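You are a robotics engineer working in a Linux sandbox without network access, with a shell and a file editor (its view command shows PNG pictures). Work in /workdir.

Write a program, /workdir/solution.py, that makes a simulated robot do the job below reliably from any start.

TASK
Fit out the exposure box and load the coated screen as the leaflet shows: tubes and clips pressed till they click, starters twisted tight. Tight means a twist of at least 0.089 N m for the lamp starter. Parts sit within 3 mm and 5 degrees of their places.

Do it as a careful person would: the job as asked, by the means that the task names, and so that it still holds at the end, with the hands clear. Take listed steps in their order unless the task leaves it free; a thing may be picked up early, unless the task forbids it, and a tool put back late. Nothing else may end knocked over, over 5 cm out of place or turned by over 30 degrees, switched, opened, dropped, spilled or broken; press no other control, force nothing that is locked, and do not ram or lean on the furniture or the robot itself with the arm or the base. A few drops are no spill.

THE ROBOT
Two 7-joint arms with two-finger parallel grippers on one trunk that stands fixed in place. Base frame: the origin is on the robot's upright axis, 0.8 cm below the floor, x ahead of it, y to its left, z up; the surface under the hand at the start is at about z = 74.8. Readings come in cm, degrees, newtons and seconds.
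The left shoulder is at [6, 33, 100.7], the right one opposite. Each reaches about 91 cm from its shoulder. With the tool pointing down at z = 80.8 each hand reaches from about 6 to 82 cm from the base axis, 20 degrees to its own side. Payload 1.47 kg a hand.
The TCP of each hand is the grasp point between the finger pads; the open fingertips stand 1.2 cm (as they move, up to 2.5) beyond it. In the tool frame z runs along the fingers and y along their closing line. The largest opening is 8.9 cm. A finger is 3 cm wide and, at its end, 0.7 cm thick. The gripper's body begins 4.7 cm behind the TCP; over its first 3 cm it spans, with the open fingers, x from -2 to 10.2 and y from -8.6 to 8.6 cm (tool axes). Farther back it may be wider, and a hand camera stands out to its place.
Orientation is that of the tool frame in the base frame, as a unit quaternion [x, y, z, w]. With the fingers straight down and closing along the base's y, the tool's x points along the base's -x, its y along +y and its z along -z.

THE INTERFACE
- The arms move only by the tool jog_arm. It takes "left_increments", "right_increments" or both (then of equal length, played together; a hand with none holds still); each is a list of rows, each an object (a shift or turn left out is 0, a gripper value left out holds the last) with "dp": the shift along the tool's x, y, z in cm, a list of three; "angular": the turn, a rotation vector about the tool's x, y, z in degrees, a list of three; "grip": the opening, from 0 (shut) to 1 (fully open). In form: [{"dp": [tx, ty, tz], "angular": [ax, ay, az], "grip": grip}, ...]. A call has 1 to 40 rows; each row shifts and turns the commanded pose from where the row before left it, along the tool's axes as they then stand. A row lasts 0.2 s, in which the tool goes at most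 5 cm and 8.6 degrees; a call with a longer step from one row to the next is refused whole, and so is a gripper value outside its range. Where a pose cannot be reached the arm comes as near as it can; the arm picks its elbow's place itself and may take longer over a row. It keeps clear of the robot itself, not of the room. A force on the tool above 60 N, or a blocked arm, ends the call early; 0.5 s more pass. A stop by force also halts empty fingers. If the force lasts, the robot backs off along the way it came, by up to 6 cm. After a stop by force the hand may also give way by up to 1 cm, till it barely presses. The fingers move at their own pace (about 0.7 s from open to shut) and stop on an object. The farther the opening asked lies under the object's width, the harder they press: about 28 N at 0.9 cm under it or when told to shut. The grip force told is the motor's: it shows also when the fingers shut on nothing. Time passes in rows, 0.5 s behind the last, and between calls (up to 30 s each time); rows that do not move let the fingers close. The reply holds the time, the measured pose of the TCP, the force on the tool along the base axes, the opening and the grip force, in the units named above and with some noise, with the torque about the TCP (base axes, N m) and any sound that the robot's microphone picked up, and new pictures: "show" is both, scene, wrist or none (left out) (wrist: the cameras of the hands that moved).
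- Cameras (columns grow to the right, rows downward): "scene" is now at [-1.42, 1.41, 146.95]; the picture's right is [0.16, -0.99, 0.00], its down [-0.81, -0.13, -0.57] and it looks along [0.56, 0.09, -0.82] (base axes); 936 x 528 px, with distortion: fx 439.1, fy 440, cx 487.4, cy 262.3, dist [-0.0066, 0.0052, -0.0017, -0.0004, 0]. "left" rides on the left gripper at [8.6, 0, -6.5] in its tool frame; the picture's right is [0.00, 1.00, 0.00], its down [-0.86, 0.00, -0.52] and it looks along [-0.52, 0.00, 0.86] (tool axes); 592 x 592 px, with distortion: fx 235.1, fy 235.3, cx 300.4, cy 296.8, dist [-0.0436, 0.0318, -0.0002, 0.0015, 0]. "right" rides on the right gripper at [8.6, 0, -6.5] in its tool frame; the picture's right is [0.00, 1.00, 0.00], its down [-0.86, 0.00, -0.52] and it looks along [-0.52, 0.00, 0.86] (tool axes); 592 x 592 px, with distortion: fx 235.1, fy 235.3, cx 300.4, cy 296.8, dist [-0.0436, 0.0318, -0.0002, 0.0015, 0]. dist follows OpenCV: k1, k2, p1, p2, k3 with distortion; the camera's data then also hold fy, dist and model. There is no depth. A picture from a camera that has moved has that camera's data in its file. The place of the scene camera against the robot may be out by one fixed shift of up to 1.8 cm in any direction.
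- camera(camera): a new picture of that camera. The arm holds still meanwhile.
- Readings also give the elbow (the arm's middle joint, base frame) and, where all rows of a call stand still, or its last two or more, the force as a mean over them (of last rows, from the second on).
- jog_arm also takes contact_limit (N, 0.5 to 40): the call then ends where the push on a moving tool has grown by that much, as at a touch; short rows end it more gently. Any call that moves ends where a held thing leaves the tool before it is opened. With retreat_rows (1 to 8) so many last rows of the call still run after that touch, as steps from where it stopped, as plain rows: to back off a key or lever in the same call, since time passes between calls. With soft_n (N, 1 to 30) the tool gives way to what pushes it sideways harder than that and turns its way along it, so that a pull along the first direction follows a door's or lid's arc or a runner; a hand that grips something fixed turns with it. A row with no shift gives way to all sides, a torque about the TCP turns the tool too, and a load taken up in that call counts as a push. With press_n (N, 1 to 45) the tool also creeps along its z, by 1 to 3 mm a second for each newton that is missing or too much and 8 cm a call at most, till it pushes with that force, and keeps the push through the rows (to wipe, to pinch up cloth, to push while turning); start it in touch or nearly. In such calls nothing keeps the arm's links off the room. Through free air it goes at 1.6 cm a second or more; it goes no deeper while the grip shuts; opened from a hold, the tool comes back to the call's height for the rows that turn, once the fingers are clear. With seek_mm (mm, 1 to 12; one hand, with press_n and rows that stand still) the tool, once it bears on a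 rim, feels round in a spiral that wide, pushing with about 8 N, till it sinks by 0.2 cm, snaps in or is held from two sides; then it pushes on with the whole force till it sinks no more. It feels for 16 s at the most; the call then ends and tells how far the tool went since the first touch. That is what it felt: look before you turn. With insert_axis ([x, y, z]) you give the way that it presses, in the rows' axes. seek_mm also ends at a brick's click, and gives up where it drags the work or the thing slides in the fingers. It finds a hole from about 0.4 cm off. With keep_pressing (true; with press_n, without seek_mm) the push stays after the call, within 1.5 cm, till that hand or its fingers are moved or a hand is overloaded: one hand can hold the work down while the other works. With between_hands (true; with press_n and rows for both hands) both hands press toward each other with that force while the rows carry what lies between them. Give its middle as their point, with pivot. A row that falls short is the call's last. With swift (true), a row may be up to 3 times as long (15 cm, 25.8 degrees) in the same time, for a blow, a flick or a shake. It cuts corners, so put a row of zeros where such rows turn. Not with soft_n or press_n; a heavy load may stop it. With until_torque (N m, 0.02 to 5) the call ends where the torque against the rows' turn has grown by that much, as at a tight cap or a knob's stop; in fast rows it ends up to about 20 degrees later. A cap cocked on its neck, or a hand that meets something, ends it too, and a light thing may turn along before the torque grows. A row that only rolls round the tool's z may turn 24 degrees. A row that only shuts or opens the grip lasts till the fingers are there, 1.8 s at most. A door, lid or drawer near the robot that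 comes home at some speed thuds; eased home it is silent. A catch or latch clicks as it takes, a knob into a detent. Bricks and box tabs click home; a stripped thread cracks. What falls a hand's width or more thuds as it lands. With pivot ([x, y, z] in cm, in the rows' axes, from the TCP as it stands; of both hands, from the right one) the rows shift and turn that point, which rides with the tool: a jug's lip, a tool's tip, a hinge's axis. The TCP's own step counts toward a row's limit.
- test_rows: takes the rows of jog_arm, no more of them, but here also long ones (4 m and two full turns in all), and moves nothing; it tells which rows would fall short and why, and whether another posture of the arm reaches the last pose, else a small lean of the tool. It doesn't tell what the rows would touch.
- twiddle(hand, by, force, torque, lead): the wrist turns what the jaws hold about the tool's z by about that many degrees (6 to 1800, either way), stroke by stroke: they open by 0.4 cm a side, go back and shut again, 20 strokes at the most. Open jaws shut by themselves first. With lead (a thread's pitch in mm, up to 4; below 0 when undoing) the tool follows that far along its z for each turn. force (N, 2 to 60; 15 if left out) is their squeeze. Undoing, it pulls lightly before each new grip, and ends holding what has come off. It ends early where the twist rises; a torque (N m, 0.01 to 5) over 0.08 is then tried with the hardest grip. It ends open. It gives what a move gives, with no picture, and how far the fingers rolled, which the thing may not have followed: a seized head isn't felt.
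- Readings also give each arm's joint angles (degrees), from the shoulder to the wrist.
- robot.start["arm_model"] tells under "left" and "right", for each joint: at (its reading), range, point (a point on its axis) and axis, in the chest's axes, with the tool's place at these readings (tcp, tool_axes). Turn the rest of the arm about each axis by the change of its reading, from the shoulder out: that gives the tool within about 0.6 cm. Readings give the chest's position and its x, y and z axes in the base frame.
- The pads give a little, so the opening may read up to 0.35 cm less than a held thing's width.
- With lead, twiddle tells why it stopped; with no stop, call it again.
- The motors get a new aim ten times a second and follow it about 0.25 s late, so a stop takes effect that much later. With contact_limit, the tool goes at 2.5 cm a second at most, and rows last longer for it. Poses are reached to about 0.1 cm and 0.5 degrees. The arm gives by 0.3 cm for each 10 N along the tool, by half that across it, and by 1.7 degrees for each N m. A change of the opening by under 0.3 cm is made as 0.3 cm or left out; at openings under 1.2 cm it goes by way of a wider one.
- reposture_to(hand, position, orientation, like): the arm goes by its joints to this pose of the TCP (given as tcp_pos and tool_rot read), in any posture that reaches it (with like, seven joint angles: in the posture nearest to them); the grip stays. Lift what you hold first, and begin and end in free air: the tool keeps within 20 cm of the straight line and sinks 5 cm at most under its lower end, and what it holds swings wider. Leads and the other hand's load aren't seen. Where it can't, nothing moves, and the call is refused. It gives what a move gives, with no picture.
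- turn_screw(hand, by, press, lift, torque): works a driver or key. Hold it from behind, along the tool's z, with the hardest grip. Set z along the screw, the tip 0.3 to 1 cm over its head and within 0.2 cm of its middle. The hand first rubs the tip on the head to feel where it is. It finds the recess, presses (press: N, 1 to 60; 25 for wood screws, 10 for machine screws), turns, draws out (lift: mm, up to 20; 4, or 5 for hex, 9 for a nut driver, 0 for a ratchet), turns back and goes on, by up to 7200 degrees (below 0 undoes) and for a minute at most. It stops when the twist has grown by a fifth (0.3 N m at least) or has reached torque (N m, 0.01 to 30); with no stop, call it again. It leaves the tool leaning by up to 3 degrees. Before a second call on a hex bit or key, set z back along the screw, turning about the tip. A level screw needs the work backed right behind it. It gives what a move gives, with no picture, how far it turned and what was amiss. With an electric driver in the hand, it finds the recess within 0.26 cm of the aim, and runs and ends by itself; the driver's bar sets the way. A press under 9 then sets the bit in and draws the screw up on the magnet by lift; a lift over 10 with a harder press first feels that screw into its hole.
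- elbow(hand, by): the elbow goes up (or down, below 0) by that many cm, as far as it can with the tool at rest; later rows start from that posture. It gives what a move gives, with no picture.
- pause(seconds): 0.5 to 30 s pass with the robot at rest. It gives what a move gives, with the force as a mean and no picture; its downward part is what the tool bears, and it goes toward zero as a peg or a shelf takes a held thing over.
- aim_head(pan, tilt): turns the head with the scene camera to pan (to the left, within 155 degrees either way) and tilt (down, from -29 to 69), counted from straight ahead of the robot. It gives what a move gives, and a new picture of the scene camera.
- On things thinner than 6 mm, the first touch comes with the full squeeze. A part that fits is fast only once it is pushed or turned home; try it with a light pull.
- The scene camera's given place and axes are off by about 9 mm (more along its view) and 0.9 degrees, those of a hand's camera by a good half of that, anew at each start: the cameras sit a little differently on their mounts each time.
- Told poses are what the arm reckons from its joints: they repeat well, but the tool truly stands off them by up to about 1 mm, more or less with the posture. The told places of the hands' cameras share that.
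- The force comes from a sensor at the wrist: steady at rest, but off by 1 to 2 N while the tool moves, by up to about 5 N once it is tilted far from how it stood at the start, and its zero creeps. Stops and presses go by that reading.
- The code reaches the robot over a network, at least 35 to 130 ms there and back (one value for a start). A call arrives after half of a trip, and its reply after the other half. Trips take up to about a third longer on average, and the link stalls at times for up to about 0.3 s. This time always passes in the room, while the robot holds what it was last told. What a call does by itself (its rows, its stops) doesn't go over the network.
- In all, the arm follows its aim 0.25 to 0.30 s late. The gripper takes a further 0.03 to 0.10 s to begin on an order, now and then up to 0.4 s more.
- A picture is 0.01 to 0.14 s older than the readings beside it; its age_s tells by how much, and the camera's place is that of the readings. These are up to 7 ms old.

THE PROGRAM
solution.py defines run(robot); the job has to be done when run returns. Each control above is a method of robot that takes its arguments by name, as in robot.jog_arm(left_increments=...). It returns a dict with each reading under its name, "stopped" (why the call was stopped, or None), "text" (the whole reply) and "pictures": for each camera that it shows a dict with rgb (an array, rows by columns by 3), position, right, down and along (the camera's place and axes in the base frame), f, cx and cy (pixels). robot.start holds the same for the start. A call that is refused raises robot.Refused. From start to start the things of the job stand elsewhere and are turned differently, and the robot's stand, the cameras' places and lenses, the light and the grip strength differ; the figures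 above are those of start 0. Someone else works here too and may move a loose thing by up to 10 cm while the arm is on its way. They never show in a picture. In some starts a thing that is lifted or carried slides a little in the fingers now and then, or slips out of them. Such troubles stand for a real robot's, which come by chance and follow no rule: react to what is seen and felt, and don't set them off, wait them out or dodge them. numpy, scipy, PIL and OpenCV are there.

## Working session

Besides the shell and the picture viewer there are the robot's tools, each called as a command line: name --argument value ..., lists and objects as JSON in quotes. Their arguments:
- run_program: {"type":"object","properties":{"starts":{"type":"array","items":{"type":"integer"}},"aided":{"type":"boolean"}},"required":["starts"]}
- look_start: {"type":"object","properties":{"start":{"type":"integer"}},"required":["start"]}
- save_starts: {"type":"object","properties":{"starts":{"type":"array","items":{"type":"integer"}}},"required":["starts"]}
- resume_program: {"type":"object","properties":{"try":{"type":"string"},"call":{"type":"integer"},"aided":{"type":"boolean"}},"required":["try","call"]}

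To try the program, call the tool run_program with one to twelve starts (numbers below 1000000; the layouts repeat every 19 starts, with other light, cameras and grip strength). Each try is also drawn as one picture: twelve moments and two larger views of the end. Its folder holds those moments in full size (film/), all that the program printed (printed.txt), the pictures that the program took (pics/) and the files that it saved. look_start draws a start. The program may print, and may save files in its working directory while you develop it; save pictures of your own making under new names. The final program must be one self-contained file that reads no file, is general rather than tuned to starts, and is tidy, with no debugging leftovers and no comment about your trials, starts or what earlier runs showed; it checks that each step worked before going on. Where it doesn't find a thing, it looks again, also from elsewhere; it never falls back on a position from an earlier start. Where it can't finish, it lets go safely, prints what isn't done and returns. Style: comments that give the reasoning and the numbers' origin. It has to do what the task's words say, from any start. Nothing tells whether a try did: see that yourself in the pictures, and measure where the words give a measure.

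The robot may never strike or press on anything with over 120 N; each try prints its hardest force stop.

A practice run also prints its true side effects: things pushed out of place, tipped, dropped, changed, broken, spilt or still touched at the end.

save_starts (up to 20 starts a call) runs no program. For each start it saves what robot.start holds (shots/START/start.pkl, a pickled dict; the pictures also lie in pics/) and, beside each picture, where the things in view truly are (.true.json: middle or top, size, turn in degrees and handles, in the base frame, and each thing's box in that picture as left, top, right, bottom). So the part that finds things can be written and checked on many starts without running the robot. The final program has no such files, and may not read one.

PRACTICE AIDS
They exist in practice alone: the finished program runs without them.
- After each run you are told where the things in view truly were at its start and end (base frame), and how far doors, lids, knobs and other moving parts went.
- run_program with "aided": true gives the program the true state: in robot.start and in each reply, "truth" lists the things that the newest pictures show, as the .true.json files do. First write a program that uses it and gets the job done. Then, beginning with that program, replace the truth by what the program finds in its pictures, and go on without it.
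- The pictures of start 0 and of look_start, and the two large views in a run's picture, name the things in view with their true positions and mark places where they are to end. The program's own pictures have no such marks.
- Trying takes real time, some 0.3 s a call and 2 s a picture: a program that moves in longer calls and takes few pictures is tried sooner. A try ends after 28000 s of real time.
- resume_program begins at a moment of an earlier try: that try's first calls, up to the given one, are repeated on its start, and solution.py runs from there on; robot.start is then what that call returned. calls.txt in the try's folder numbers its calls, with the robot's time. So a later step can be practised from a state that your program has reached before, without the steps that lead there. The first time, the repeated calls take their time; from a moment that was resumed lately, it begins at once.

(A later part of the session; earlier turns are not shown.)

```bash
cd /workdir && cat dev/p5_bench.py
```

```text
# ---------------------------------------------------------------- what stands where

BENCH_GUESS = 74.3  # the bench is at about 74.8, and the robot stands up to 1 cm higher or lower
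WORK_AREA = ((15, 110), (-85, 105))  # all that the two arms can reach in front of the robot
SURE = 0.45  # share of its outline that a thing shows in fair light; look-alikes stay under it
LIKELY = 0.35  # enough where the thing is expected, or where a closer look is to follow
PRESENT = 0.25  # the share that it shows even in shade; a bare board gives about 0.1
LOOSE = (0.5, 0.5, 0.4, 15, 15, 15)  # how far a found thing may be off its first guess, cm and degrees
FIXED = 1e-3


class Bench:
    """What is known to stand where."""

    def __init__(self):
        self.box = None
        self.fixtures = [Thing(TRUNK, Pose())]
        self.loose = []
        self.fitted = {}  # seat: the part in it
        self.spots = collections.defaultdict(list)  # kind: (thing, pose on it) where it can be put down meanwhile
        self.mirages = collections.defaultdict(list)  # kind: places where one was not there on a closer look

    @property
    def level(self):
        return self.box.pose.p[2] if self.box else BENCH_GUESS

    def things(self, but=None):
        return [t for t in (self.box, *self.fixtures, *self.loose, *self.fitted.values()) if t and t is not but]

    def base(self, kind):
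        """The thing that parts of this kind sit on."""
        return self.box if kind.base is BOX else self.fitted[kind.base.seats[0]]

    def squatter(self, kind, seat):
        """A loose part that lies at this seat without being properly in it."""
        place = self.base(kind).pose(seat.p)
        return next((part for part in self.loose if part.kind is kind and norm(part.pose.p - place) < 3), None)

    def empty_seats(self, kind):
        return [seat for seat in kind.seats if seat not in self.fitted]

    def missing(self, kind):
        return len(kind.seats) - sum(t.kind is kind for t in self.things())

    def gap(self, points, but=None):
        """How near the points come to the box, the leaflet or a part."""
        return min((thing.distance(points).min() for thing in self.things(but) if thing.kind), default=3)

    def room(self, cloud, poses, but=None):
        """For each pose, how near the points that ride with it come to anything; one cloud, or one each."""
        clouds = np.broadcast_to(cloud, (len(poses), *np.shape(cloud)[-2:]))
        points = np.vstack([pose(own) for pose, own in zip(poses, clouds)])
        gaps = points[:, 2] - self.level
        low, high = points.min(0) - 3, points.max(0) + 3
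        for thing in self.things(but):
            corners = thing.pose(thing.hull.cloud())
            if (corners.max(0) > low).all() and (corners.min(0) < high).all():
                near = points[:, 2] < corners[:, 2].max() + 3
                gaps[near] = np.minimum(gaps[near], thing.distance(points[near]))
        return np.minimum(gaps.reshape(len(poses), -1).min(1), 3)

    def over(self, pose, height, cloud=hand_cloud(4.0)):
        """The pose raised, if need be, till the lowest point that rides with it is that high over the bench."""
        return pose.moved(UP * max(self.level + height - pose(cloud)[:, 2].min(), 0))

    def find(self, kind, views, count, grounds, sigma=LOOSE, area=WORK_AREA, least=SURE, tumbled=False):
        """Up to `count` things of a kind, besides the known ones, that show that share of their outline.

        What has `tumbled` may lean on something, so the likeliest places are then tried at a slant too."""
        def near(pose):
            return sorted((view for view in views if view.shows(view.project(pose.p), -20)),
                          key=lambda view: norm(view.pose.p - pose.p))

        def merit(result):
            return result[1] - 0.1 * sum(norm(result[0].p - p) < 2 for p in self.mirages[kind])

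        known, tried, found = self.things(), [], []
        for ground, rest in itertools.product(grounds, kind.rests):
            for pose in suggest(kind, rest, views, known, self.level + ground, area, count + 5):
                if len(near(pose)) >= min(len(views), 2):
                    tried.append(fit(kind.at(pose), near(pose), known, sigma))
        for _ in range(2 if tumbled else 0):
            tried.sort(key=merit, reverse=True)
            if sum(merit(result) > 0.6 for result in tried) < count:
                tried[:5] = [self.refit(kind.at(pose), near(pose)[:5], (1, 1, 1, 15, 15, 15), (10, 6, 3, 2),
                                        (12,) if kind.size > 5 else (30, 60, 100)) for pose, _ in tried[:5]]
        for result in sorted(tried, key=merit, reverse=True):
            thing = kind.at(result[0])
            points = thing.pose(thing.cloud)
            if merit(result) > least and min([self.gap(points)] + [t.distance(points).min() for t in found]) > -0.55:
                found.append(thing)
        self.tried = tried  #DEV
        return found[:count]

    def refit(self, part, views, sigma, reaches, tilts=()):
        """Like fit(), but also from poses to which the outline would not lead: slid along itself, or tilted."""
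        def attempt(start):
            """A pose that reaches into the bench hides a part of its outline there, and must not gain by that."""
            pose, share = fit(part.at(start), views, self.things(part), sigma, reaches)
            return pose, share / 2 if tilts and pose(part.cloud)[:, 2].min() < self.level - 0.3 else share

        pose, share = attempt(part.pose)
        level = part.levelled(pose, part.kind.rests[:1])
        starts = [level.nudged(np.r_[0, 0, 0, flat(yaw=yaw)([tilt, 0, 0])], pose(part.solids[0].middle))
                  for tilt in tilts for yaw in range(0, 360, 60)]
        starts += [pose.moved(1.3 * k * way) for way in pose.R.T[part.hull.half > 7]
                   for k in (-4, -3, -2, -1, 1, 2, 3, 4) if share < 0.8]
        for other, better in map(attempt, starts):
            if better > share + 0.03:
                pose, share = other, better
        return pose, share

    def measure(self, part, views, reaches=(6, 3, 2, 2)):
        """Fix a loose part from two or more views; returns the share of its outline that they show.

        It lies level or is propped on a board's edge. Any much smaller tilt is noise."""
        pose, share = self.refit(part, views, LOOSE, reaches, (17,) if part.kind is CLIP else ())
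        if angle_between(pose.axis, part.levelled(pose).axis) < 0.75 * np.degrees(BOARD / (2 * part.kind.size)):
            pose = fit(part.at(part.levelled(pose)), views, self.things(part), (*LOOSE[:3], FIXED, FIXED, 5), (2, 2))[0]
        part.pose = pose
        return share

    def forget(self, part):
        self.loose.remove(part)
        self.mirages[part.kind].append(part.pose.p)

    def review(self, views, grounds=(0.7 * BOARD,), **search):
        """Bring the loose parts up to date with the views: forget what has gone and find what is missing."""
        def plain(part):
            return [view for view in views if view.sees(part.pose(part.hull.middle), self.things(part))]

        self.recover_box([view for view in views if view.sees(self.box.pose.p, [])])
        for part in self.loose[:]:
            if len(plain(part)) > 1 and self.measure(part, plain(part)) < LIKELY:
                self.loose.remove(part)
        for kind in (SCREEN, PANE, PAD, TUBE, CLIP, WEIGHT, STARTER):  # the plainest first: they explain most
            found = self.find(kind, views, self.missing(kind), grounds, **search) if self.missing(kind) else []
            self.loose += found
            for part in found:
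                self.measure(part, plain(part), (3, 2))

    def note_spots(self):
        """Places that are known to be level: where something lies level, under the tubes, and on the pane."""
        for part in self.loose:
            if part.kind is TUBE:
                rack = Thing(RACK, flat(part.pose.p, heading(part.pose.axis)))
                self.fixtures.append(rack)
                self.add_spots(rack, flat([0, 0, -1.3]), (STARTER, CLIP, WEIGHT))
            if part.kind is PANE:
                for j, k in itertools.product(SIDES, SIDES):
                    self.add_spots(part, flat([10 * j, 4.5 * k, 0.5]), (STARTER, CLIP))
                for yaw in (0, 45, -45):
                    self.add_spots(part.at(part.pose), flat(yaw=yaw), (SCREEN, PAD))
            if part.kind is TUBE or part.pose.axis[2] > 0.99 + 0.009 * (not part.kind.period):
                self.spots[part.kind].append((part.at(part.pose), Pose()))

    def add_spots(self, thing, place, kinds):
        """On a slope, what can roll is only laid along the fall."""
        ways = heading(UP @ thing.pose.R) + np.arange(0, 360, 90 if thing.pose.axis[2] > 0.9999 else 180)
        for kind in kinds:
            self.spots[kind] += [(thing, place @ flat(yaw=yaw) @ rest) for rest in kind.rests
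                                 for yaw in ((0,) if rest.axis[2] > 0.9 else ways)]

    def lies_at(self, part, goal, views, limit):
        """Measure a part, and tell whether it is within `limit` cm of a pose, and 15 degrees for each cm."""
        starts = [goal]
        if part.kind is WEIGHT:  # with its foot on the ring it leans back by 8 degrees, so its knob looks right
            starts += [goal.nudged(np.r_[0.25 * UP, flat(yaw=yaw)([8, 0, 0])], goal(5 * UP)) for yaw in range(0, 360, 60)]
        fits = [fit(part.at(start), views, self.things(part), (0.3, 0.3, 0.2, 2, 2, 2)) for start in starts]
        pose, share = max(fits, key=lambda result: result[1] + 0.08 * (result is fits[0]))
        off = goal.step_to(pose)
        there = share > PRESENT and max(norm(off[:2]), abs(off[2]), norm(off[3:]) / 15) < limit
        part.pose = goal.nudged(off * [1, 1, 0, 0, 0, 1]) if there else pose
        return there

    def move_box(self, pose):
        """The fitted parts go along with the box."""
        step, pivot = self.box.pose.step_to(pose), self.box.pose.p
        for thing in (self.box, *self.fitted.values()):
            thing.pose = thing.pose.nudged(step, pivot)

    def follow_box(self, views):
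        """Fix the box anew. Each arm's told poses are off in their own way, and pressing can shift it."""
        pose, share = fit(self.box, views, self.things(), (0.3, 0.3, 0.1, FIXED, FIXED, 0.5),
                          riders=list(self.fitted.values()))
        if share < LIKELY:
            raise Trouble("the box is not where it was")
        self.move_box(pose)

    def recover_box(self, views):
        """If someone has moved the box, find it again; they move things by 10 cm at the most."""
        box, sigma = self.box, (1, 1, FIXED, FIXED, FIXED, 3)
        riders = list(self.fitted.values())
        if len(views) < 2:
            return None
        pose, share = fit(box, views, self.things(), sigma, riders=riders)
        if share > SURE:
            return self.move_box(pose)
        before = box.pose
        for guess in suggest(BOX, Pose(), views, [], self.level, [both(32, middle) for middle in before.p[:2]], 4):
            self.move_box(flat(guess.p, before.yaw + wrap(guess.yaw - before.yaw, 180)))
            pose, share = fit(box, views, self.things(), sigma, (14, 9, 6, 3, 2, 2), riders=riders)
            if share > SURE:
                return self.move_box(pose)
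        return self.move_box(before)


# ---------------------------------------------------------------- planning

# pose: the part's, as it is held. tip, slide: how far and in which way the arm can tip the pane up there.
Option = collections.namedtuple("Option", "cost arm hold pose opening tip slide", defaults=(0, 0))
Move = collections.namedtuple("Move", "cost part take put seat")  # no seat: it is only put down on the way
NO_WAY = 1e3
IMPOSSIBLE = Move(NO_WAY, None, None, None, None)
DETOUR = 4.0  # the cost of putting a part down and taking it anew; 12 degrees of lean cost 1


def cost_of(choice):
    return choice.cost


def cheapest(pairs):
    """Of pairs of a key and an Option, a dict of the cheapest Option for each key."""
    return dict(sorted(pairs, key=lambda pair: -pair[1].cost))


class Planner:
    """Chooses arms, holds and ways that are within reach and clear of everything."""

    def __init__(self, bench, arms):
        self.bench, self.arms = bench, arms
        self.failures = []  # (arm, tool pose) of each try that went wrong, so that the next is made otherwise

    def options(self, part, poses, holds, taking, turns=(Pose(),)):
        """The cheapest Option for each arm and hold, of those that serve the part at one of the poses.

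        `turns` are the poses, in its own frame, that the part is to be turned through there."""
        pairs = [(hold, pose) for hold in holds for pose in poses if (pose @ hold.tool).axis[2] < -0.5]
        if not pairs:
            return {}
        tools = [pose @ turned @ hold.tool for hold, pose in pairs for turned in turns]

        def least(values):
            return np.reshape(values, (len(pairs), -1)).min(1)

        # The fingers come in with 0.8 cm to spare on each side, or with 0.3 where it is cramped.
        gaps, widths = (1.6, 0.6), np.repeat([hold.width for hold, _ in pairs], len(turns))
        room = np.array([least(self.bench.room([hand_cloud(w + gap) for w in widths], tools, part)) for gap in gaps])
        cramp = np.where(room > 0.08, 4 * np.maximum(0.7 - room, 0), NO_WAY) + [[0.0], [1.0]]
        effort = cramp.min(0) + [hold.cost + angle_between((pose @ hold.tool).axis, -UP) / 12 for hold, pose in pairs]
        if taking:
            effort += NO_WAY * (least(self.bench.room([jaw_cloud(w) for w in widths], tools, part)) < 0.08)
            sights = unit([tool(CAMERA) + 2 * UP - poses[0].p for tool in tools])
            effort += 2.5 * (least(cast(self.bench.things(part), poses[0].p + 0.3 * UP, sights)[0]) < 15)
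        usable = []
        for arm in self.arms:
            spare = least(np.minimum(arm.solve(tools)[1], arm.solve([t.moved(9 * UP) for t in tools])[1] + 4))
            wound = -least(-np.abs(arm.bearings(tools) - 180))
            cost = effort + wound / 300 + np.where(spare > 0, np.maximum(15 - spare, 0) / 6, NO_WAY)
            for failed in (tool for who, tool in self.failures if who is arm):
                cost += DETOUR * (least([norm(t.p - failed.p) / 4 + norm(t.R - failed.R) for t in tools]) < 1)
            for k in np.flatnonzero(cost < NO_WAY):
                hold, pose = pairs[k]
                usable.append(((arm, hold), Option(cost[k], arm, hold, pose, hold.width + gaps[cramp[:, k].argmin()])))
        return cheapest(usable)

    def lifting_options(self, kind, *where):
        """The pane's weight is only known once it is held, so holds that can tip it up far are preferred."""
        if kind is not PANE:
            return self.options(*where)
        return cheapest((key, option._replace(cost=option.cost + (58 - tip) / 4 + slide, tip=tip, slide=slide))
                        for tip, slide in ((0, 0), *itertools.product((58, 46, 34), (0, 0.2, 0.42)))
                        for key, option in self.options(*where, [tipped(tip * k / 4, slide) for k in range(5)]).items())

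    def twisting_options(self, *where):
        """A starter needs a good quarter turn, if need be in two strokes."""
        return cheapest((key, option._replace(cost=option.cost + price)) for n, price in ((5, 0), (3, DETOUR))
                        for key, option in self.options(*where, [flat(yaw=-26 * k) for k in range(n)]).items())

    def takes(self, part, pose, either_end):
        kind = part.kind
        if kind is STARTER and abs(pose.axis[2]) < 0.7:  # its holds are made for a level frame
            poses = [p for p in kind.twins(pose, either_end) if abs(p.R[2, 1]) < 0.1]
            return self.options(part, poses, [CROSSWISE, *FETCHING], True)
        return self.lifting_options(kind, part, kind.twins(pose, kind is TUBE), kind.holds, True)

    def puts(self, kind, seat):
        goals = kind.twins(self.bench.base(kind).pose @ seat, kind is TUBE)
        where = self.bench.squatter(kind, seat), goals, kind.holds, False
        return self.twisting_options(*where) if kind is STARTER else self.lifting_options(kind, *where)

    def stopovers(self, part):
        """For each free spot, the Options for setting the part down there, or for taking it from there."""
        result = []
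        for thing, place in self.bench.spots[part.kind]:
            rest = thing.pose @ place
            points = rest(part.cloud)
            if self.bench.gap(points[points[:, 2] > points[:, 2].min() + 0.45], part) > 0.05:
                result.append(self.takes(part, rest, False))
        return result

    def put_down(self, arm):
        """The best Option for being rid of what an arm holds; an upside-down starter must then offer its other end."""
        def cost(put):
            takes = self.takes(part, put.pose @ END_FOR_END, False) if sockets else {}
            return put.cost + min((self.leg(None, None, takes, puts).cost for puts in sockets), default=0)

        part, key = arm.part, (arm, arm.hold)
        sockets = [self.puts(STARTER, seat) for seat in self.bench.empty_seats(STARTER) if part.upside_down]
        return min((there[key] for there in self.stopovers(part) if key in there), key=cost, default=None)

    @staticmethod
    def leg(part, seat, takes, puts, onward=0.0):
        """The cheapest Move without a stop: one hand and one hold, or a starter passed to the other hand."""
        pairs = [(take, puts[key]) for key, take in takes.items() if key in puts]
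        pairs += [(take, put) for take in takes.values() if take.hold is CROSSWISE
                  for put in puts.values() if put.arm is not take.arm and put.hold in STARTER.holds]
        return min((Move(take.cost + put.cost + onward, part, take, put, seat) for take, put in pairs),
                   key=cost_of, default=IMPOSSIBLE)

    def onward_costs(self, stopovers, puts):
        """For each stopover, the cost of going on from there to the seat, with one more stop at the most."""
        direct = [DETOUR + self.leg(None, None, there, puts).cost for there in stopovers]
        best = np.argsort(direct)[:6]
        return [min(cost, *(DETOUR + self.leg(None, None, there, stopovers[k], direct[k]).cost for k in best))
                for there, cost in zip(stopovers, direct)]

    def drags(self, screen, puts):
        """The Moves that swing the screen round on the bench and then pull it lengthwise, where there is room."""
        for pose, angle, pull in itertools.product(SCREEN.twins(screen.pose), (-45, -22, 0, 22, 45), (4, 15)):
            turns = [swung(angle * k / 4) for k in range(5)] + [swung(angle) @ Pose([pull, 0, 0])]
            if all(self.bench.gap((pose @ turned)(screen.cloud), screen) > 0.5 for turned in turns[1:]):
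                takes = self.options(screen, [pose], DRAGGING, True, turns).values()
                if takes:
                    take = min(takes, key=cost_of)
                    put = take._replace(pose=pose @ turns[-1])
                    onward = self.leg(None, None, self.takes(screen, put.pose, False), puts).cost
                    yield Move(take.cost + DETOUR + onward, screen, take, put, None)

    def best_move(self, part, seat, takes, puts, stopovers, onward):
        """The first leg of the cheapest way that gets a part to a seat."""
        if self.bench.squatter(part.kind, seat) not in (None, part):
            return IMPOSSIBLE
        askew = part.kind is CLIP and part.pose.axis[2] < 0.995  # its hole is tight, so better stand it level first
        moves = [self.leg(part, seat, takes, puts, 2 * DETOUR * askew),
                 *(self.leg(part, None, takes, there, cost) for there, cost in zip(stopovers, onward))]
        if part.kind is SCREEN and moves[0].cost > 1.5 * DETOUR and part.pose.axis[2] > 0.99:
            moves += self.drags(part, puts)
        return min(moves, key=cost_of)

    def next_move(self, kind):
        """Pair the loose parts with the empty seats as cheaply as can be, and begin with the easiest."""
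        parts = [part for part in self.bench.loose if part.kind is kind]
        seats = self.bench.empty_seats(kind)
        if not parts:
            raise Trouble(f"no {kind.name} is to be seen")
        takes = {part: self.takes(part, part.pose, not part.ends_known) for part in parts}
        puts = {seat: self.puts(kind, seat) for seat in seats}
        for roundabout in (False, True):
            stopovers = self.stopovers(parts[0].at(Pose())) if roundabout else []
            onward = {seat: self.onward_costs(stopovers, puts[seat]) for seat in seats}
            table = {(part, seat): self.best_move(part, seat, takes[part], puts[seat], stopovers, onward[seat])
                     for part in parts for seat in seats}
            moves = min(([table[pair] for pair in zip(parts, order)]
                         for order in itertools.permutations(seats, len(parts))),
                        key=lambda pairing: sum(move.cost for move in pairing))
            if max(move.cost for move in moves) < 2 * DETOUR:
                break
        move = min(moves, key=cost_of)
        if move.cost >= NO_WAY:  # perhaps they do not lie as was thought, so they are to be sought afresh
            for part in parts:
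                self.bench.forget(part)
            raise Trouble(f"no hand can take the {kind.name} to its place", parts[0].pose.p)
        return move

    def allows(self, arm, pose):
        return arm.solve([pose])[1][0] > -9 and self.bench.room(hand_cloud(arm.hold.width), [pose])[0] > 0.08

    def route(self, arm, goal):
        """The lowest way to a pose that keeps the hand and its load clear of everything."""
        cloud = hand_cloud(np.ceil(min(arm.width, 8.0)))
        if arm.part:
            cloud = np.vstack([cloud, arm.grasp(arm.part.cloud)])
        # 8.5 cm is over any loose part, also one that was moved unseen.
        for height, tuck in itertools.product((8.5, 10, 11.5, 14, 16, 18, 23, 29), (99, 72, 64, 55, 46)):
            poses = arm.route(*(self.bench.over(pose, height, cloud) for pose in (arm.pose, goal)), tuck)
            spare = arm.solve([arm.pose, *poses])[1]
            if self.bench.room(cloud, poses).min() > 1.2 and spare.min() >= min(spare[0] - 2, -9):
                return poses + [goal]
        raise Trouble("there is no free way for the arm")

    def viewpoints(self, arm, target, distance, number=3):
        """Poses from which the hand's camera sees a point, from as different sides as the arm allows."""
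        poses, flaws = [], []
        for yaw, lean, more in itertools.product(range(0, 360, 12), (0, 20, -15, -30), (0, 8)):
            tool = aimed((0, 0, 0), yaw, (0, lean))
            # A ray 24 degrees off the tool's axis passes the fingers well.
            poses.append(tool.moved(target - tool(CAMERA + (distance + more) * turn([0, -24, 0])[:, 2])))
            flaws.append(abs(lean) / 3 + more)
        usable = (arm.solve(poses)[1] > 5) & (self.bench.room(hand_cloud(8.0), poses) > 2.9)
        usable &= [norm((pose.p - arm.shoulder)[:2]) > 26 for pose in poses]
        poses, flaws = [pose for pose, ok in zip(poses, usable) if ok], np.array(flaws)[usable]
        if not poses:
            return []
        eyes = np.array([pose(CAMERA) for pose in poses])
        chosen = [int(np.argmin(arm.bearings(poses) / 8 + flaws))]
        while len(chosen) < number:
            apart = np.min([np.linalg.norm(eyes - eyes[k], axis=1) for k in chosen], 0)
            chosen.append(int(np.argmax(apart - flaws)))
        return sorted((poses[k] for k in chosen), key=lambda pose: arm.bearings([pose])[0])
```

```bash
cd /workdir && sed -n 1,290p dev/p6_job.py
```

```text
# ---------------------------------------------------------------- the job

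TIGHT = 0.089  # N m, from the task
TOUCH = 3.0  # N: a clear touch that shifts nothing
BEARABLE = 50  # N cm; a moment of 70 or more prises the fingers open
SEATED = 0.2  # cm: the task allows 0.3, and the cameras are good to about 0.1


class Job:
    def __init__(self, robot):
        self.robot = robot
        self.arms = [Arm(robot, side) for side in ("left", "right")]
        self.bench = Bench()
        self.planner = Planner(self.bench, self.arms)
        self.focus = None  # where work was last done: the first place to look when something is amiss
        self.attempt = None  # the arm and the tool's pose of that work

    # -- getting about

    def other(self, arm):
        return self.arms[arm is self.arms[0]]

    def rest_pose(self, arm):
        """Out to its own side, where it is clear of the other arm and of the head's view."""
        return arm.polar(32, 45 * arm.sign, BENCH_GUESS + 32)

    def park(self, arm):
        if norm(arm.pose.p - self.rest_pose(arm).p) > 3:
            self.swing_to(arm, self.rest_pose(arm))

    def travel(self, arm, goal, opening=None):
        self.park(self.other(arm))
        self.swing_to(arm, goal, opening)
        # Passing the upright, the upper arm may turn over, which brings the first joint near its stop.
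        if abs(arm.joints[2]) > 90 and not arm.part:
            self.unwind(arm)
            self.swing_to(arm, goal)

    def swing_to(self, arm, goal, opening=None):
        pace = 0.5 if arm.part and arm.lever() > 5 else 1.0  # a jolt could prise it from the fingers
        for _ in range(3):
            arm.go(*self.planner.route(arm, goal), shift=pace * ROW_SHIFT, turning=pace * ROW_TURN, opening=opening)
            arm.raise_elbow()
            miss = arm.pose.step_to(goal)
            if norm(miss[:3]) < 1.5 and norm(miss[3:]) < 4:
                return
            self.unwind(arm)
        raise Trouble("the arm does not get where it should")

    def unwind(self, arm):
        """Get the joints away from their stops. With the upper arm upright, that hardly moves the hand."""
        high = arm.polar(50, heading(arm.pose.p - arm.shoulder), self.bench.level + 31)
        arm.go(*self.planner.route(arm, high))
        with contextlib.suppress(self.robot.Refused):
            arm.reposture(high)

    # -- looking

    def looks(self, arm, poses):
        views = []
        for pose in poses:
            self.travel(arm, pose, FULL_OPENING)
            views.append(arm.look())
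        return views

    def sweep(self, arm):
        """Four pictures from above that cover all that the arm can reach."""
        poses = [arm.polar(radius, outward * arm.sign, self.bench.level + 29, 180, 0, 25)
                 for radius, outward in ((52, -42), (60, -10), (58, 25), (37, 10))]
        return self.looks(arm, [pose for pose in poses if self.bench.room(hand_cloud(8.0), [pose])[0] > 2])

    def look_at_box(self, arm):
        return self.looks(arm, self.planner.viewpoints(arm, self.bench.box.pose([0, 0, 4]), 34))

    def glances(self):
        """Pictures of the whole bench, one by one as they are needed: from the head, then from the hands."""
        for aside, tilt in ((0, 48), (-20, 42), (20, 54)):
            reply = self.robot.aim_head(pan=self.robot.start["head pan, tilt"][0] + aside, tilt=tilt)
            yield View(reply["pictures"]["scene"])
        for arm in () if self.bench.box else self.arms:
            yield from self.sweep(arm)

    def find_box(self):
        """A first place for the box and for the leaflet behind it, good to some 3 cm."""
        bench, leaflets = self.bench, []
        for view in self.glances():
            bench.box = bench.box or next(iter(bench.find(BOX, [view], 1, [0], (2, 2, 2, 1, 1, 4))), None)
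            if bench.box:
                behind = ((bench.box.pose.p[0] + 10, 115), both(45, bench.box.pose.p[1]))
                leaflets = bench.find(LEAFLET, [view], 1, [0], (2, 2, 0.5, FIXED, FIXED, 6), behind)
                if leaflets:
                    break
        if not bench.box:
            raise Trouble("the exposure box is not to be seen")
        drop = (BENCH_GUESS - bench.level) * UP  # the head's camera knows its own height less well than that
        bench.fixtures += [leaflet.at(leaflet.pose.moved(drop)) for leaflet in leaflets]
        bench.box.pose = flat(bench.box.pose.p + drop, bench.box.pose.yaw)

    def calibrate(self, arm, views, sigma):
        """Find how the hand's camera sits, and with that where the box truly is and which way round."""
        box = self.bench.box
        box.pose, _ = fit(box, views, [], sigma, (32, 20, 14, 10, 6, 4), mount=arm.mount)
        box.pose = max((box.pose, box.pose @ flat(yaw=180)), key=lambda p: fit(box.at(p), views, [], sigma, (3, 2))[1])
        box.pose, share = fit(box, views, [], sigma, (3, 2, 2), mount=arm.mount)
        if share < SURE:
            raise Trouble(f"the {arm.side} camera does not make out the box")

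    def survey(self):
        for arm in reversed(self.arms):
            arm.reposture(self.rest_pose(arm))
        self.find_box()
        views, sigma = [], (2, 2, 2, FIXED, FIXED, 3)
        for arm in sorted(self.arms, key=lambda a: norm(a.shoulder - self.bench.box.pose.p)):
            own = self.look_at_box(arm) + self.sweep(arm)
            self.calibrate(arm, [v for v in own if v.sees(self.bench.box.pose.p, [])], sigma)
            views, sigma = views + own, (0.05, 0.05, 0.03, FIXED, FIXED, 0.1)  # the arms agree to a millimetre
        self.bench.review(views)
        self.bench.note_spots()

    def look_again(self, kind):
        """Bring the picture of the bench up to date: first where work was last done, then everywhere."""
        bench = self.bench
        # A part may lie on a board, on the box's floor, on the pane or the pad, or on the guides of its seat.
        on_guides = (bench.base(kind).pose @ kind.seats[0]).p[2] - kind.rests[0].p[2] + kind.lead / 2
        tops = [on_guides] + [p.pose.p[2] + top for p in bench.fitted.values()
                              for under, top in ((PANE, 0.5), (PAD, 3.0)) if p.kind is under]
        grounds = [0.7 * BOARD, 1.5, 3.0, *np.unique(np.round(vec(*tops) - bench.level))]
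        if self.focus is not None:
            arm = min(self.arms, key=lambda a: norm(a.shoulder - self.focus))
            views = self.looks(arm, self.planner.viewpoints(arm, vec(*self.focus[:2], bench.level + 3), 30))
            area = [both(14 + kind.size, middle) for middle in self.focus[:2]]  # someone may move a thing by 10 cm
            bench.review(views, grounds, area=area, tumbled=True)
        if bench.missing(kind):
            views = [view for arm in self.arms for view in self.look_at_box(arm) + self.sweep(arm)]
            bench.review(views, grounds, least=LIKELY, tumbled=True)  # the closer look before taking it will tell

    def aside(self, arm, pose):
        """A pose 7 cm to one side: a picture from there and one from the pose itself give depth."""
        poses = [pose.moved(7 * k * unit(pose.R[:, 1] * LEVEL)) for k in SIDES]
        score = np.minimum(arm.solve(poses)[1], 20 * (self.bench.room(hand_cloud(6.0), poses) - 1.5))
        return poses[np.argmax(score)] if score.max() > -3 else pose

    # -- taking

    def locate(self, part, views):
        """Fix a loose part from the newest views. Tells whether it lay still, for someone may move it."""
        bench, before = self.bench, part.pose
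        if len(outline(part, views[-1], bench.things(part))[0]) <= 12:  # something is in front of it
            return True
        part.pose, share = bench.refit(part, views[-1:], (0.5, 0.5, 0.1, 2, 2, 4), (9, 5, 3, 2))
        still = norm(part.pose.p - before.p) < 0.8
        if len(views) > 1 and share > PRESENT and still:
            share = bench.measure(part, views, (4, 3, 2, 2)) - 0.05
        if share < PRESENT:
            bench.forget(part)
            raise Trouble(f"the {part.kind.name} is not where it was")
        return still

    def pick(self, part, take, put):
        """Take a part, unless it lies so differently from what was thought that a new plan is needed."""
        arm, hold = take.arm, take.hold
        tool = take.pose @ hold.tool
        part.pose, self.focus, self.attempt = take.pose, take.pose.p, (arm, tool)
        clear = part.pose(part.cloud)[:, 2].max() - self.bench.level + 1.2
        self.travel(arm, self.aside(arm, self.bench.over(tool, max(clear + 2, 9))), take.opening)
        views = [arm.look()]
        self.locate(part, views)
        arm.go(self.bench.over(part.pose @ hold.tool, max(clear + 2, 9)), shift=2.0)
        self.descend(arm, self.bench.over(part.pose @ hold.tool, clear))
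        views.append(arm.look())
        still = self.locate(part, views)
        if not still or norm(part.pose.p - take.pose.p) > 1.0 or angle_between(part.pose.axis, take.pose.axis) > 8:
            return False
        tool = part.pose @ hold.tool
        arm.settle(self.bench.over(tool, clear - 0.7))
        self.descend(arm, tool.moved(0.25 * UP))
        arm.tare()
        arm.settle(tool)
        if arm.push[2] > 1.5:  # a fingertip is on a board's edge
            arm.nudge(UP * (arm.push[2] / STIFFNESS[2] + 0.15))
        self.close_on(arm, part, hold)
        self.bench.loose.remove(part)
        if hold in DRAGGING:
            return True
        if part.kind is PANE:
            self.tip_up(arm, min(take.tip, put.tip), take.slide)
        arm.go(arm.pose.moved(4 * UP), shift=1.0)
        part.weight = max(-arm.push[2], 0) * (0.6 if part.tip else 1)  # a lid's far edge bears the rest
        if arm.lever() > 5:  # it will sag, and the way must allow for that
            self.measure_grasp(arm)
        return True

    def tip_up(self, arm, steepest, slide):
        """Weigh the pane while its far edge still rests, and tip it up till the fingers can bear its leverage.

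        Its middle lies 10.7 cm from the pads, 8 degrees below the level."""
        part, level = arm.part, arm.part.pose
        arm.nudge(0.8 * UP)
        about_edge = 100 * arm.moment + np.cross(arm.pose.p - level(HINGE * LEVEL), arm.push)
        weight = max(about_edge @ level.R[:, 0] / HINGE[1], 1.0)
        part.tip = np.clip(np.degrees(np.arccos(min(BEARABLE / (10.7 * weight), 1))) - 8, 0, steepest)
        if part.tip:
            self.tip(arm, level, part.tip, slide)

    def tip(self, arm, level, degrees, slide=0.0):
        """Turn the held pane like a lid, till it stands at that angle over its level pose."""
        now = angle_between(arm.part.pose.axis, level.axis)
        angles = np.linspace(now, degrees, 2 + int(abs(now - degrees) / 2))
        arm.go(*(level @ tipped(angle, slide) @ arm.grasp.inv() for angle in angles), shift=1.0)

    def descend(self, arm, pose):
        """Go gently, and back out if anything is in the way. A tipped pane may come to rest on its far edge."""
        start = arm.pose
        arm.go(pose, shift=0.5, turning=4.0, contact_limit=5 + (arm.part.weight if arm.part and arm.part.tip else 0))
        if norm(arm.pose.p - pose.p) > 0.5:
            arm.go(start, shift=1.0)
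            raise Trouble("something is in the hand's way")

    def close_on(self, arm, part, hold):
        opening = arm.width
        arm.grip(0)
        if abs(arm.width - hold.width) > 0.4:
            arm.grip(opening)
            raise Trouble(f"the fingers did not close on the {part.kind.name}")
        grasp = arm.pose.inv() @ part.pose
        pinched = grasp(hold.tool([0, 0, 1.5]))
        arm.part, arm.hold, arm.grasp = part, hold, grasp.moved([0, -pinched[1], 0])  # the pads centre it

    def measure_grasp(self, arm, suspect=False):
        """See how the part sits in the fingers now. Returns the picture, with the part as cover."""
        view, part = arm.look(), arm.part
        part.pose = fit_in_hand(part, arm.pose, view, self.bench.things(), suspect)
        arm.grasp = arm.pose.inv() @ part.pose
        view.hand.append(part.at(part.pose))
        return view

    def hand_over(self, giver, hold):
        """Pass a starter between the hands, from a crosswise hold to one from its end or back.

        The two tools meet in a V in front of the chest, each on its own half of the starter."""
        taker, part = self.other(giver), giver.part
        across = giver if giver.hold is CROSSWISE else taker
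        meeting = aimed([45, 0, self.bench.level + 21], -90 * across.sign, (0, -48)) @ CROSSWISE.tool.inv()
        self.travel(giver, meeting @ giver.hold.tool)
        self.focus = meeting.p
        self.measure_grasp(giver)
        slid = (giver.hold.tool @ giver.grasp).p
        if norm(slid) > 0.6:
            raise Trouble("the starter has slid in the fingers")
        # Along the starter the taker keeps its distance from the giver's fingers, wherever the starter is.
        tool = giver.pose @ giver.hold.tool.inv() @ Pose([*slid[:2], 0.08]) @ hold.tool
        if hold is CROSSWISE:
            tool = tool.moved(-0.16 * meeting.axis)
        way_in = tool.axis if hold is CROSSWISE else -meeting.axis
        self.swing_to(taker, tool.moved(-9 * way_in), hold.width + 1.4)
        taker.settle(tool.moved(-3 * way_in))
        self.descend(taker, tool)
        self.close_on(taker, part, hold)
        giver.let_go()
        giver.grip(hold.width + 1.2)
        giver.go(giver.pose.moved(-6 * giver.pose.axis if giver is across else 6 * meeting.axis), shift=1.5)

    # -- placing

    def hover(self, put, goal, lead, again=False):
        """Bring the held part to just over the place where its guides begin; return the tool's last pose.

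        goal() gives the part's pose in its place, by what is known at the time."""
        bench, arm, part = self.bench, put.arm, put.arm.part

        def above(height):
            """A heavy pane keeps its far edge down; 2.5 degrees raise its tab by 1 cm."""
            return (goal() @ tipped(2.5 * height) if part.tip else goal().moved(height * UP)) @ arm.grasp.inv()

        self.focus, self.attempt, views = goal().p, (arm, goal() @ arm.hold.tool), []
        if not again:
            pose = goal().moved((lead + 3) * UP) @ tipped(part.tip, put.slide) @ arm.grasp.inv()
            self.travel(arm, bench.over(pose, 9.2, arm.grasp(part.cloud)))
        if part.tip:
            self.tip(arm, goal(), 10, put.slide)
        for height in (lead + 3.0, lead + 0.5):
            if views or again:
                self.descend(arm, above(height))
            views.append(self.measure_grasp(arm, again))
            if bench.box.hull.distance(bench.box.pose.local(goal().p)) < 3:
                bench.follow_box(views)
        arm.settle(above(0.7 if part.tip else height))
        arm.tare()
```

```bash
cd /workdir && sed -n 291,560p dev/p6_job.py; cat dev/dbg.py
```

```text
        arm.clicked = False
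        return above(0)

    def feel_for_hole(self, arm, force):
        """Whether the part sank into a hole nearby, or proved to be in one."""
        reply = arm.jog([STILL] * 3, press_n=force, seek_mm=4, insert_axis=(-UP @ arm.pose.R).tolist())
        arm.jog([STILL] * 2)
        return "sank" in (reply["stopped"] or "")

    def push_home(self, arm, tool):
        """A push fit may need up to 42 N. It gets what it needs in stages, all under the robot's stop at 60."""
        arm.press(tool, 16)
        for force in (26, 35, 44, 52):
            if not arm.clicked and arm.push[2] > 8:
                arm.shove(force)
        return arm.clicked

    def seat_tube(self, arm, tool):
        """Between its two holders there is only 0.15 cm of play; on top of one it stops 1.9 cm high."""
        return arm.press(tool, TOUCH) < 1.0 and arm.press(tool, 2 * TOUCH) < 0.4

    def click_in(self, arm, tube):
        """Press a tube home from above with the shut fingertips; between the pads it would slide at 28 N."""
        clear, top = arm.pose, tube.pose(tube.cloud)[:, 2].max() - self.bench.level
        tool = self.bench.over(tube.pose @ arm.hold.tool, top, hand_cloud(0.0))
        arm.grip(0)
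        arm.settle(tool.moved(0.5 * UP))
        arm.tare()
        self.push_home(arm, tool)
        arm.relax()
        arm.go(clear, shift=1.0)
        if not arm.clicked:
            raise Trouble("the tube does not click")

    def seat_clip(self, arm, tool):
        """Its hole is tight; on top of the stud it stops 1 cm high."""
        if arm.press(tool, TOUCH) > 0.6 and not arm.clicked:
            self.feel_for_hole(arm, 12)
        return arm.pose.p[2] - tool.p[2] < 0.85 and self.push_home(arm, tool)

    def seat_starter(self, arm, tool):
        """A bayonet: a quarter turn clockwise to a stop, turned on till the twist is well over TIGHT.

        Upside down, a starter turns freely."""
        if arm.press(tool, TOUCH) > 0.2 and not self.feel_for_hole(arm, 8):
            return False
        part, start, turned, twist = arm.part, arm.pose, 0.0, 0.0
        for _ in range(70):
            if turned > 120 or (turned > 80 and twist > 2 * TIGHT):
                break
            # Against the stop each degree adds 0.6 N m, so the steps are small where it may come.
            near_stop = turned > 86 and (turned < 93 or twist > 0.35 * TIGHT)
            spin = vec(0, 0, 0, 0, 0, -0.6 if near_stop else -8 if turned < 76 else -3)
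            if start.step_to(arm.pose)[5] < -40 and not self.planner.allows(arm, arm.pose.nudged(spin, part.pose.p)):
                self.wind_back(arm, start)
            before, step = arm.pose, arm.pose.step_to(arm.pose.nudged(spin, part.pose.p))
            arm.nudge(step[:3] + 0.7 * (arm.push - 4 * UP) / STIFFNESS, step[3:])
            turned -= before.step_to(arm.pose)[5]
            twist = (arm.moment + np.cross(arm.pose.p - part.pose.p, arm.push) / 100)[2]
            self.twists = getattr(self, "twists", []) + ["%.0f:%.2f" % (turned, twist)]  #DEV
        # It would turn as freely on the socket's rim, but there it stands 0.5 cm higher.
        part.upside_down = twist < 0.4 * TIGHT and arm.pose.p[2] - tool.p[2] < 0.3
        return twist > 1.15 * TIGHT

    def wind_back(self, arm, start):
        """Take a new grip on a half-turned starter, with the hand as it was at the start."""
        arm.relax()
        back, part = arm.pose.step_to(start)[5], arm.let_go()
        arm.grip(arm.hold.width + 0.6)
        arm.go(*(arm.pose.nudged(vec(0, 0, 0, 0, 0, back * k / 12), part.pose.p) for k in range(1, 13)))
        part.pose = part.pose.nudged(vec(0, 0, 0, 0, 0, back))
        self.close_on(arm, part, arm.hold)

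    def lay_in(self, arm, tool):
        """The pane, screen, pad and weights lie loose between guides, with about 0.15 cm of play.

        What has come down on a low guide slips off it when it is moved round in a small ring. The pad's
        guides are high enough to be felt. A weight is left alone once it is in, or it would drag the pad."""
        kind, force = arm.part.kind, arm.part.weight + TOUCH / 2
        high = arm.press(tool, force)
        if high > min(kind.lead, 0.8) + 0.3:
            return False
        for k, radius in enumerate([0, 0] if kind is PAD else [0.1, 0.16] + [0.22] * 7 + [0.12] * 3 + [0, 0]):
            miss = flat(tool.p, 52 * k)([radius, 0, 0]) - arm.pose.p
            if kind is WEIGHT and (-miss[2] < max(0.18, high - 0.18) or norm(arm.push[:2]) > 0.6 * force):
                break
            arm.nudge(miss * LEVEL + (arm.push - force * UP) / STIFFNESS)
            self.twists = getattr(self, "twists", []) + ["%.2f:%.1f/%.1f" % (arm.pose.p[2] - tool.p[2], norm(arm.push[:2]), arm.push[2])]  #DEV
        return arm.pose.p[2] - tool.p[2] < 0.45

    def release(self, arm, opening):
        """Open and rise straight up; the part is a loose thing again till it has been checked."""
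        arm.relax()
        part = arm.let_go()
        self.bench.loose.append(part)
        arm.grip(opening)
        top = part.pose(part.cloud)[:, 2].max() - self.bench.level
        arm.go(self.bench.over(arm.pose, top + 1.5), shift=1.0)
        return part

    def set_down(self, put):
        arm = put.arm
        arm.press(self.hover(put, lambda: put.pose, 0.6), arm.part.weight + TOUCH / 2)
        return self.release(arm, put.opening)

    def drag(self, put):
        """Bring the screen nearer, with the held end 1.3 cm up so that it passes over a board's edge."""
        arm, start = put.arm, put.arm.part.pose
        self.focus = put.pose.p
        way = [start @ swung(angle) for angle in np.linspace(0, wrap(put.pose.yaw - start.yaw), 12)] + [put.pose]
        first, *others = (pose @ swung(0, 2.5) @ arm.grasp.inv() for pose in way)
        arm.go(first, shift=0.5)
        arm.go(*others, contact_limit=6)
        arm.go(arm.part.pose @ swung(0, -2.2) @ arm.grasp.inv(), shift=0.3, contact_limit=6)
        self.release(arm, put.opening)

    def turn_over(self, arm):
        """Lay an upside-down starter on the board, to be taken by its other end."""
        self.hand_over(arm, CROSSWISE)
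        put = self.planner.put_down(self.other(arm))
        if not put:
            raise Trouble("there is no place to lay the starter down")
        part = self.set_down(put)
        part.pose, part.ends_known, part.upside_down = part.pose @ END_FOR_END, True, False

    def place(self, put, seat):
        arm, bench = put.arm, self.bench
        part, kind, base = arm.part, arm.part.kind, bench.base(arm.part.kind)
        within = base.pose.inv() @ put.pose
        fasten = {TUBE: self.seat_tube, STARTER: self.seat_starter, CLIP: self.seat_clip}.get(kind)
        # The first try aims nearer to the box's middle than the base lies, so that the play of stacked parts
        # does not add up. The last two aim off along the tool's x, the way that the camera judges worst.
        inward = 0.6 * (bench.box.pose.p - base.pose.p) * LEVEL
        for tries, off in enumerate((0, 0, 0.15, -0.15)):
            tool = self.hover(put, lambda: base.pose @ within, kind.lead, again=tries > 0)
            tool = tool.moved(off * unit(tool.R[:, 0] * LEVEL) if tries else inward)
            if (fasten(arm, tool) or self.holds_fast(arm, tool)) if fasten else self.lay_in(arm, tool):
                break
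            if not part.tip:
                arm.go(arm.pose.moved((kind.lead + 3) * UP), shift=0.5)
            if part.upside_down:
                return self.turn_over(arm)
        else:
            raise Trouble(f"the {kind.name} does not go home")
        self.release(arm, put.opening)
        part.pose = base.pose @ within
        if kind is TUBE and not arm.clicked:
            self.click_in(arm, part)
        if not fasten:  # the others have told by a click or by their twist that they are home
            self.check_laid(arm, part, within)
        bench.loose.remove(part)
        bench.fitted[seat] = part

    def holds_fast(self, arm, tool):
        """Whether a part is home after all: it clicks as the push eases, or sits low and stands a light pull."""
        arm.relax()
        for _ in range(5 if arm.pose.p[2] - tool.p[2] < 0.35 else 0):
            if arm.clicked or arm.push[2] < -2.5:
                arm.nudge(arm.push / STIFFNESS)
                return True
            arm.bear(-1.5)
        return arm.clicked

    def check_laid(self, arm, part, within):
        """Measure the part against its seat from two sides. If it is off it stays loose, to be taken again."""
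        views = [arm.look()]
        raised = self.bench.over(arm.pose.moved(4 * UP), 13)
        arm.go(raised, self.aside(arm, raised), shift=2.0)
        views.append(arm.look())
        self.bench.follow_box(views)
        base = self.bench.base(part.kind)
        if base.kind is PAD:  # it lies loose itself
            base.pose = fit(base, views, self.bench.things(), (0.1, 0.1, FIXED, FIXED, FIXED, 0.3))[0]
        if not self.bench.lies_at(part, base.pose @ within, views, SEATED):
            raise Trouble(f"the {part.kind.name} is not in its place")

    # -- the whole

    def empty_hands(self):
        """Put down whatever is held: on a known level spot, or else gently on what lies below."""
        for arm in self.arms:
            with contextlib.suppress(Trouble):
                put = arm.part and self.planner.put_down(arm)
                if put and not arm.part.tip:
                    self.set_down(put)
            if arm.part:
                part, self.focus = arm.part, arm.part.pose.p
                with contextlib.suppress(Trouble):
                    arm.go(arm.pose.moved(UP * (self.bench.level - arm.pose.p[2])), shift=0.3, contact_limit=TOUCH)
                    if part.tip:
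                        self.tip(arm, part.pose @ tipped(-angle_between(part.pose.axis, UP)), 1)
                    self.release(arm, arm.width + 1.0)

    def fit_all(self, kind):
        """One step of the leaflet. After any mishap: hands empty, look again, plan again."""
        bench, mishaps, unsure = self.bench, 0, False
        for _ in range(12 * len(kind.seats)):
            if not bench.empty_seats(kind):
                return
            try:
                if unsure or bench.missing(kind) == len(bench.empty_seats(kind)):
                    self.look_again(kind)
                unsure = False
                move = self.planner.next_move(kind)
                if not self.pick(move.part, move.take, move.put):
                    continue
                if move.put.arm is not move.take.arm:
                    self.hand_over(move.take.arm, move.put.hold)
                if move.seat:
                    self.place(move.put, move.seat)
                elif move.put.hold in DRAGGING:
                    self.drag(move.put)
                else:
                    self.set_down(move.put)
            except (Trouble, self.robot.Refused) as trouble:
                print(f"{kind.name}: {trouble}")
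                self.planner.failures += [self.attempt] if self.attempt and mishaps else []
                self.empty_hands()
                if getattr(trouble, "place", None) is not None:
                    self.focus = trouble.place
                mishaps, unsure = mishaps + 1, True
                if mishaps > 4 + 2 * len(kind.seats):
                    break
        raise Trouble(f"cannot fit every {kind.name}")

    def inspect(self):
        """A last look from three sides at all that is not under the pane."""
        bench = self.bench
        views = self.look_at_box(min(self.arms, key=lambda arm: norm(arm.shoulder - bench.box.pose.p)))
        bench.follow_box(views)
        for seat, part in list(bench.fitted.items()):
            if ORDER.index(part.kind) > ORDER.index(PANE) and not bench.lies_at(part, part.pose, views, 0.3):
                bench.loose.append(bench.fitted.pop(seat))

    def do_all(self):
        self.survey()
        for kind in ORDER:
            self.fit_all(kind)
        self.inspect()
        for _ in range(2):
            if self.bench.empty_seats(WEIGHT):  # that one leans shows only from the side
                self.fit_all(WEIGHT)
                self.inspect()

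    def undone(self):
        return [f"{len(seats)} x {kind.name}" for kind in ORDER if (seats := self.bench.empty_seats(kind))]


def run(robot):
    job = Job(robot)
    try:
        job.do_all()
    except (Trouble, robot.Refused) as trouble:
        print(f"Stopped: {trouble}.")
    for arm in job.arms:
        with contextlib.suppress(Trouble, robot.Refused):
            job.park(arm)
    print("Not fitted: " + ", ".join(job.undone()) if job.undone() else "All parts are fitted.")


# ======================= DEV logging wrapper =======================
import time as _time, pickle as _pickle, traceback as _tb
np.set_printoptions(linewidth=200, precision=2, suppress=True)
_S = dict(n=0, t=0.0, truth=[], depth=0, log=None, pic=0, job=None)
def L(*a):
    if _S['log'] is None: _S['log'] = open('log.txt', 'w')
    print('[%d %.0f p%d]' % (_S['n'], _S['t'], _S['pic']) + ' ' * (1 + _S['depth']), *a, file=_S['log'], flush=True)
class _Proxy:
    def __init__(s, r): s._r = r; s.start = r.start; s.Refused = r.Refused
    def __getattr__(s, name):
        f = getattr(s._r, name)
        def g(**k):
            try: r = f(**k)
            except s._r.Refused as e:
                _S['n'] += 1; L('REFUSED', name, str(e)[:300]); raise
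            _S['n'] += 1; _S['t'] = r.get('time_s', 0)
            if _S['t'] > 2600: raise RuntimeError('dev time cap')
            if r.get('truth'): _S['truth'] = r['truth']
            if r.get('pictures'): _S['pic'] += 1
            if r.get('stopped'): L('STOPPED', name, r['stopped'].split(':',1)[-1][:70])
            m = re.findall('heard[^\n]*', r['text'])
            if m: L(*m)
            t = [l for l in r['text'].split('\n') if l and not re.match('(left|right|time|chest|head|stopped|heard|picture)', l) or 'short' in l or 'first touch' in l]
            if t: L('TEXT', ' | '.join(t)[:300])
            if 'seek_mm' in k: L('seek:', [l for l in r['text'].split('\n') if not re.match('(left_|right_|time|chest|head|.* joints allow)', l)])
            return r
        return g
def _true(part):
    T = _S['truth']; T = T.get('things', []) if isinstance(T, dict) else T
    c = part.pose(part.hull.middle); C = [t for t in T if t['name'] == part.kind.name and 'centre' in t]
    if not C: return ''
    t = min(C, key=lambda t: norm(vec(*t['centre']) - c))
    return 'err %s' % (c - t['centre']) + (' tilt %s' % t['tilt'] if t.get('tilt') else '')
def _d(x):
    if isinstance(x, Arm): return x.side
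    if isinstance(x, Thing): return '%s@%s' % (x.kind.name if x.kind else '?', x.pose.p)
    if isinstance(x, Kind): return x.name
    if isinstance(x, Pose): return 'P%s' % x.p
    if isinstance(x, Option): return 'opt(%s c%.1f lean%.0f op%.1f %s)' % (x.arm.side, x.cost, angle_between((x.pose @ x.hold.tool).axis, -UP), x.opening, x.pose.p)
    if isinstance(x, (int, float, bool, np.floating, np.bool_)): return '%.2f' % x
    return ''
def _wrap(cls, name, after=None):
    f = getattr(cls, name)
    def g(s, *a, **k):
        L(name, *[_d(x) for x in a]); _S['depth'] += 1
        try:
            r = f(s, *a, **k)
            if after: L('=>', after(s, r, *a))
            return r
        except Trouble as e:
            if not getattr(e, 'told', 0): L('TROUBLE', e); e.told = 1
            raise
        finally: _S['depth'] -= 1
    setattr(cls, name, g)
for _n in 'drag unwind survey look_again hand_over place set_down turn_over empty_hands feel_for_hole'.split():
    if hasattr(Job, _n): _wrap(Job, _n)
for _n in 'seat_tube seat_clip seat_starter lay_in'.split():
    _wrap(Job, _n, lambda s, r, arm, tool, *a: '%s off %s F %s M %s ' % (r, arm.pose.p - tool.p, arm.push, arm.moment) + ' '.join(s.__dict__.pop('twists', [])))
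_wrap(Job, 'calibrate', lambda s, r, arm, *a: '%s %s box %s %.1f %s' % (arm.mount.error.p, turn_of(arm.mount.error.R), s.bench.box.pose.p, s.bench.box.pose.yaw, _true(s.bench.box)))
_wrap(Job, 'close_on', lambda s, r, arm, *a: 'w %.2f F %s j %s' % (arm.width, arm.push, arm.joints.round()))
_wrap(Job, 'push_home', lambda s, r, arm, tool: '%s off %s F %s' % (r, arm.pose.p - tool.p, arm.push)); _wrap(Job, 'click_in'); _wrap(Job, 'check_laid'); _wrap(Job, 'inspect'); _wrap(Job, 'wind_back'); _wrap(Job, 'holds_fast', lambda s, r, *a: r); _wrap(Job, 'tip_up', lambda s, r, arm, *a: 'tip %.0f F %s M %s w %.2f' % (arm.part.tip, arm.push, arm.moment, arm.width)); _wrap(Job, 'tip', lambda s, r, arm, *a: 'F %s M %s w %.2f' % (arm.push, arm.moment, arm.width))
_wrap(Arm, 'press', lambda s, r, *a: '%.2f F %s click %s' % (r, s.push, s.clicked))
_wrap(Arm, 'reposture'); _wrap(Job, 'pick', lambda s, r, part, take, put: '%s WEIGHT %s %.1f w %.2f' % (r, part.kind.name, part.weight, take.arm.width))
_wrap(Bench, 'review', lambda s, r, *a: ' '.join(p.kind.name.split()[1][:3] + str(p.pose.p.round(1)) for p in s.loose))
_fit, _find = fit, Bench.find
def fit(thing, views, *a, **k):
    pose, share = _fit(thing, views, *a, **k)
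    if not _S.get('quiet'): L('fit', thing.kind.name, len(views), 'step', thing.pose.step_to(pose), 'share %.2f' % share, _true(thing.at(pose)))
    if not _S.get('quiet'):
        _REC.append(dict(n=_S['n'], who=_tb.extract_stack()[-2].name, thing=_pl(thing), views=[(v.index, v.width, v.mount.error.p, v.mount.error.R, [_pl(t) for t in v.hand]) for v in views],
            others=[_pl(t) for t in a[0] if t is not thing and t not in k.get('riders', ())], args=a[1:], riders=[_pl(t) for t in k.get('riders', ())], result=(pose.p, pose.R, share), truth=_S['truth']))
    return pose, share
_REC = []
_fih = fit_in_hand
def fit_in_hand(part, tool, view, others, suspect):
    _S['quiet'] = 1; pose = _fih(part, tool, view, others, suspect); _S['quiet'] = 0
    share = _fit(part.at(pose), [view], others, [1e-3] * 6, (2,))[1]; pin = tool @ Pose([0, 0, 1.5]); d = pin.inv() @ pose @ part.pose.inv() @ pin
    L('in hand', part.kind.name, 'step', d.p, turn_of(d.R).round(1), 'share %.2f' % share, 'was', _true(part), 'now', _true(part.at(pose)))
    _REC.append(dict(n=_S['n'], who='measure_grasp', thing=_pl(part), views=[(v.index, v.width, v.mount.error.p, v.mount.error.R, [_pl(t) for t in v.hand]) for v in [view]],
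            others=[_pl(t) for t in others], riders=[], result=(pose.p, pose.R, share), truth=_S['truth']))
    return pose
def _pl(t): return (t.kind.name if t.kind else None, t.pose.p, t.pose.R)
_look = Arm.look
def _l(s):
    v = _look(s); v.index = _S['pic']; v.width = s.width; return v
Arm.look = _l
def _qfind(s, kind, *a, **k):
    _S['quiet'] = 1
    try: r = _find(s, kind, *a, **k)
    finally: _S['quiet'] = 0
    L('find', kind.name, len(r), np.sort([t[1] for t in s.tried])[::-1][:7])
    return r
Bench.find = _qfind
_fit_all = Job.fit_all
def _save(job, name):
    robot = job.robot
    for o in (job, *job.arms): o.robot = None
    try: L('STATE', name)
    finally:
        for o in (job, *job.arms): o.robot = robot
def _fa(s, kind):
    L('=====', kind.name); return _fit_all(s, kind)
Job.fit_all = _fa
_run = run
def run(robot):
    t0 = _time.process_time()
    try: _run(_Proxy(robot))
    except Exception:
        L(_tb.format_exc()); print(_tb.format_exc()[-700:])
    _pickle.dump(_REC, open('fits.pkl', 'wb'))
    print('calls %d pics %d time %.0f cpu %.0f' % (_S['n'], _S['pic'], _S['t'], _time.process_time() - t0))
```

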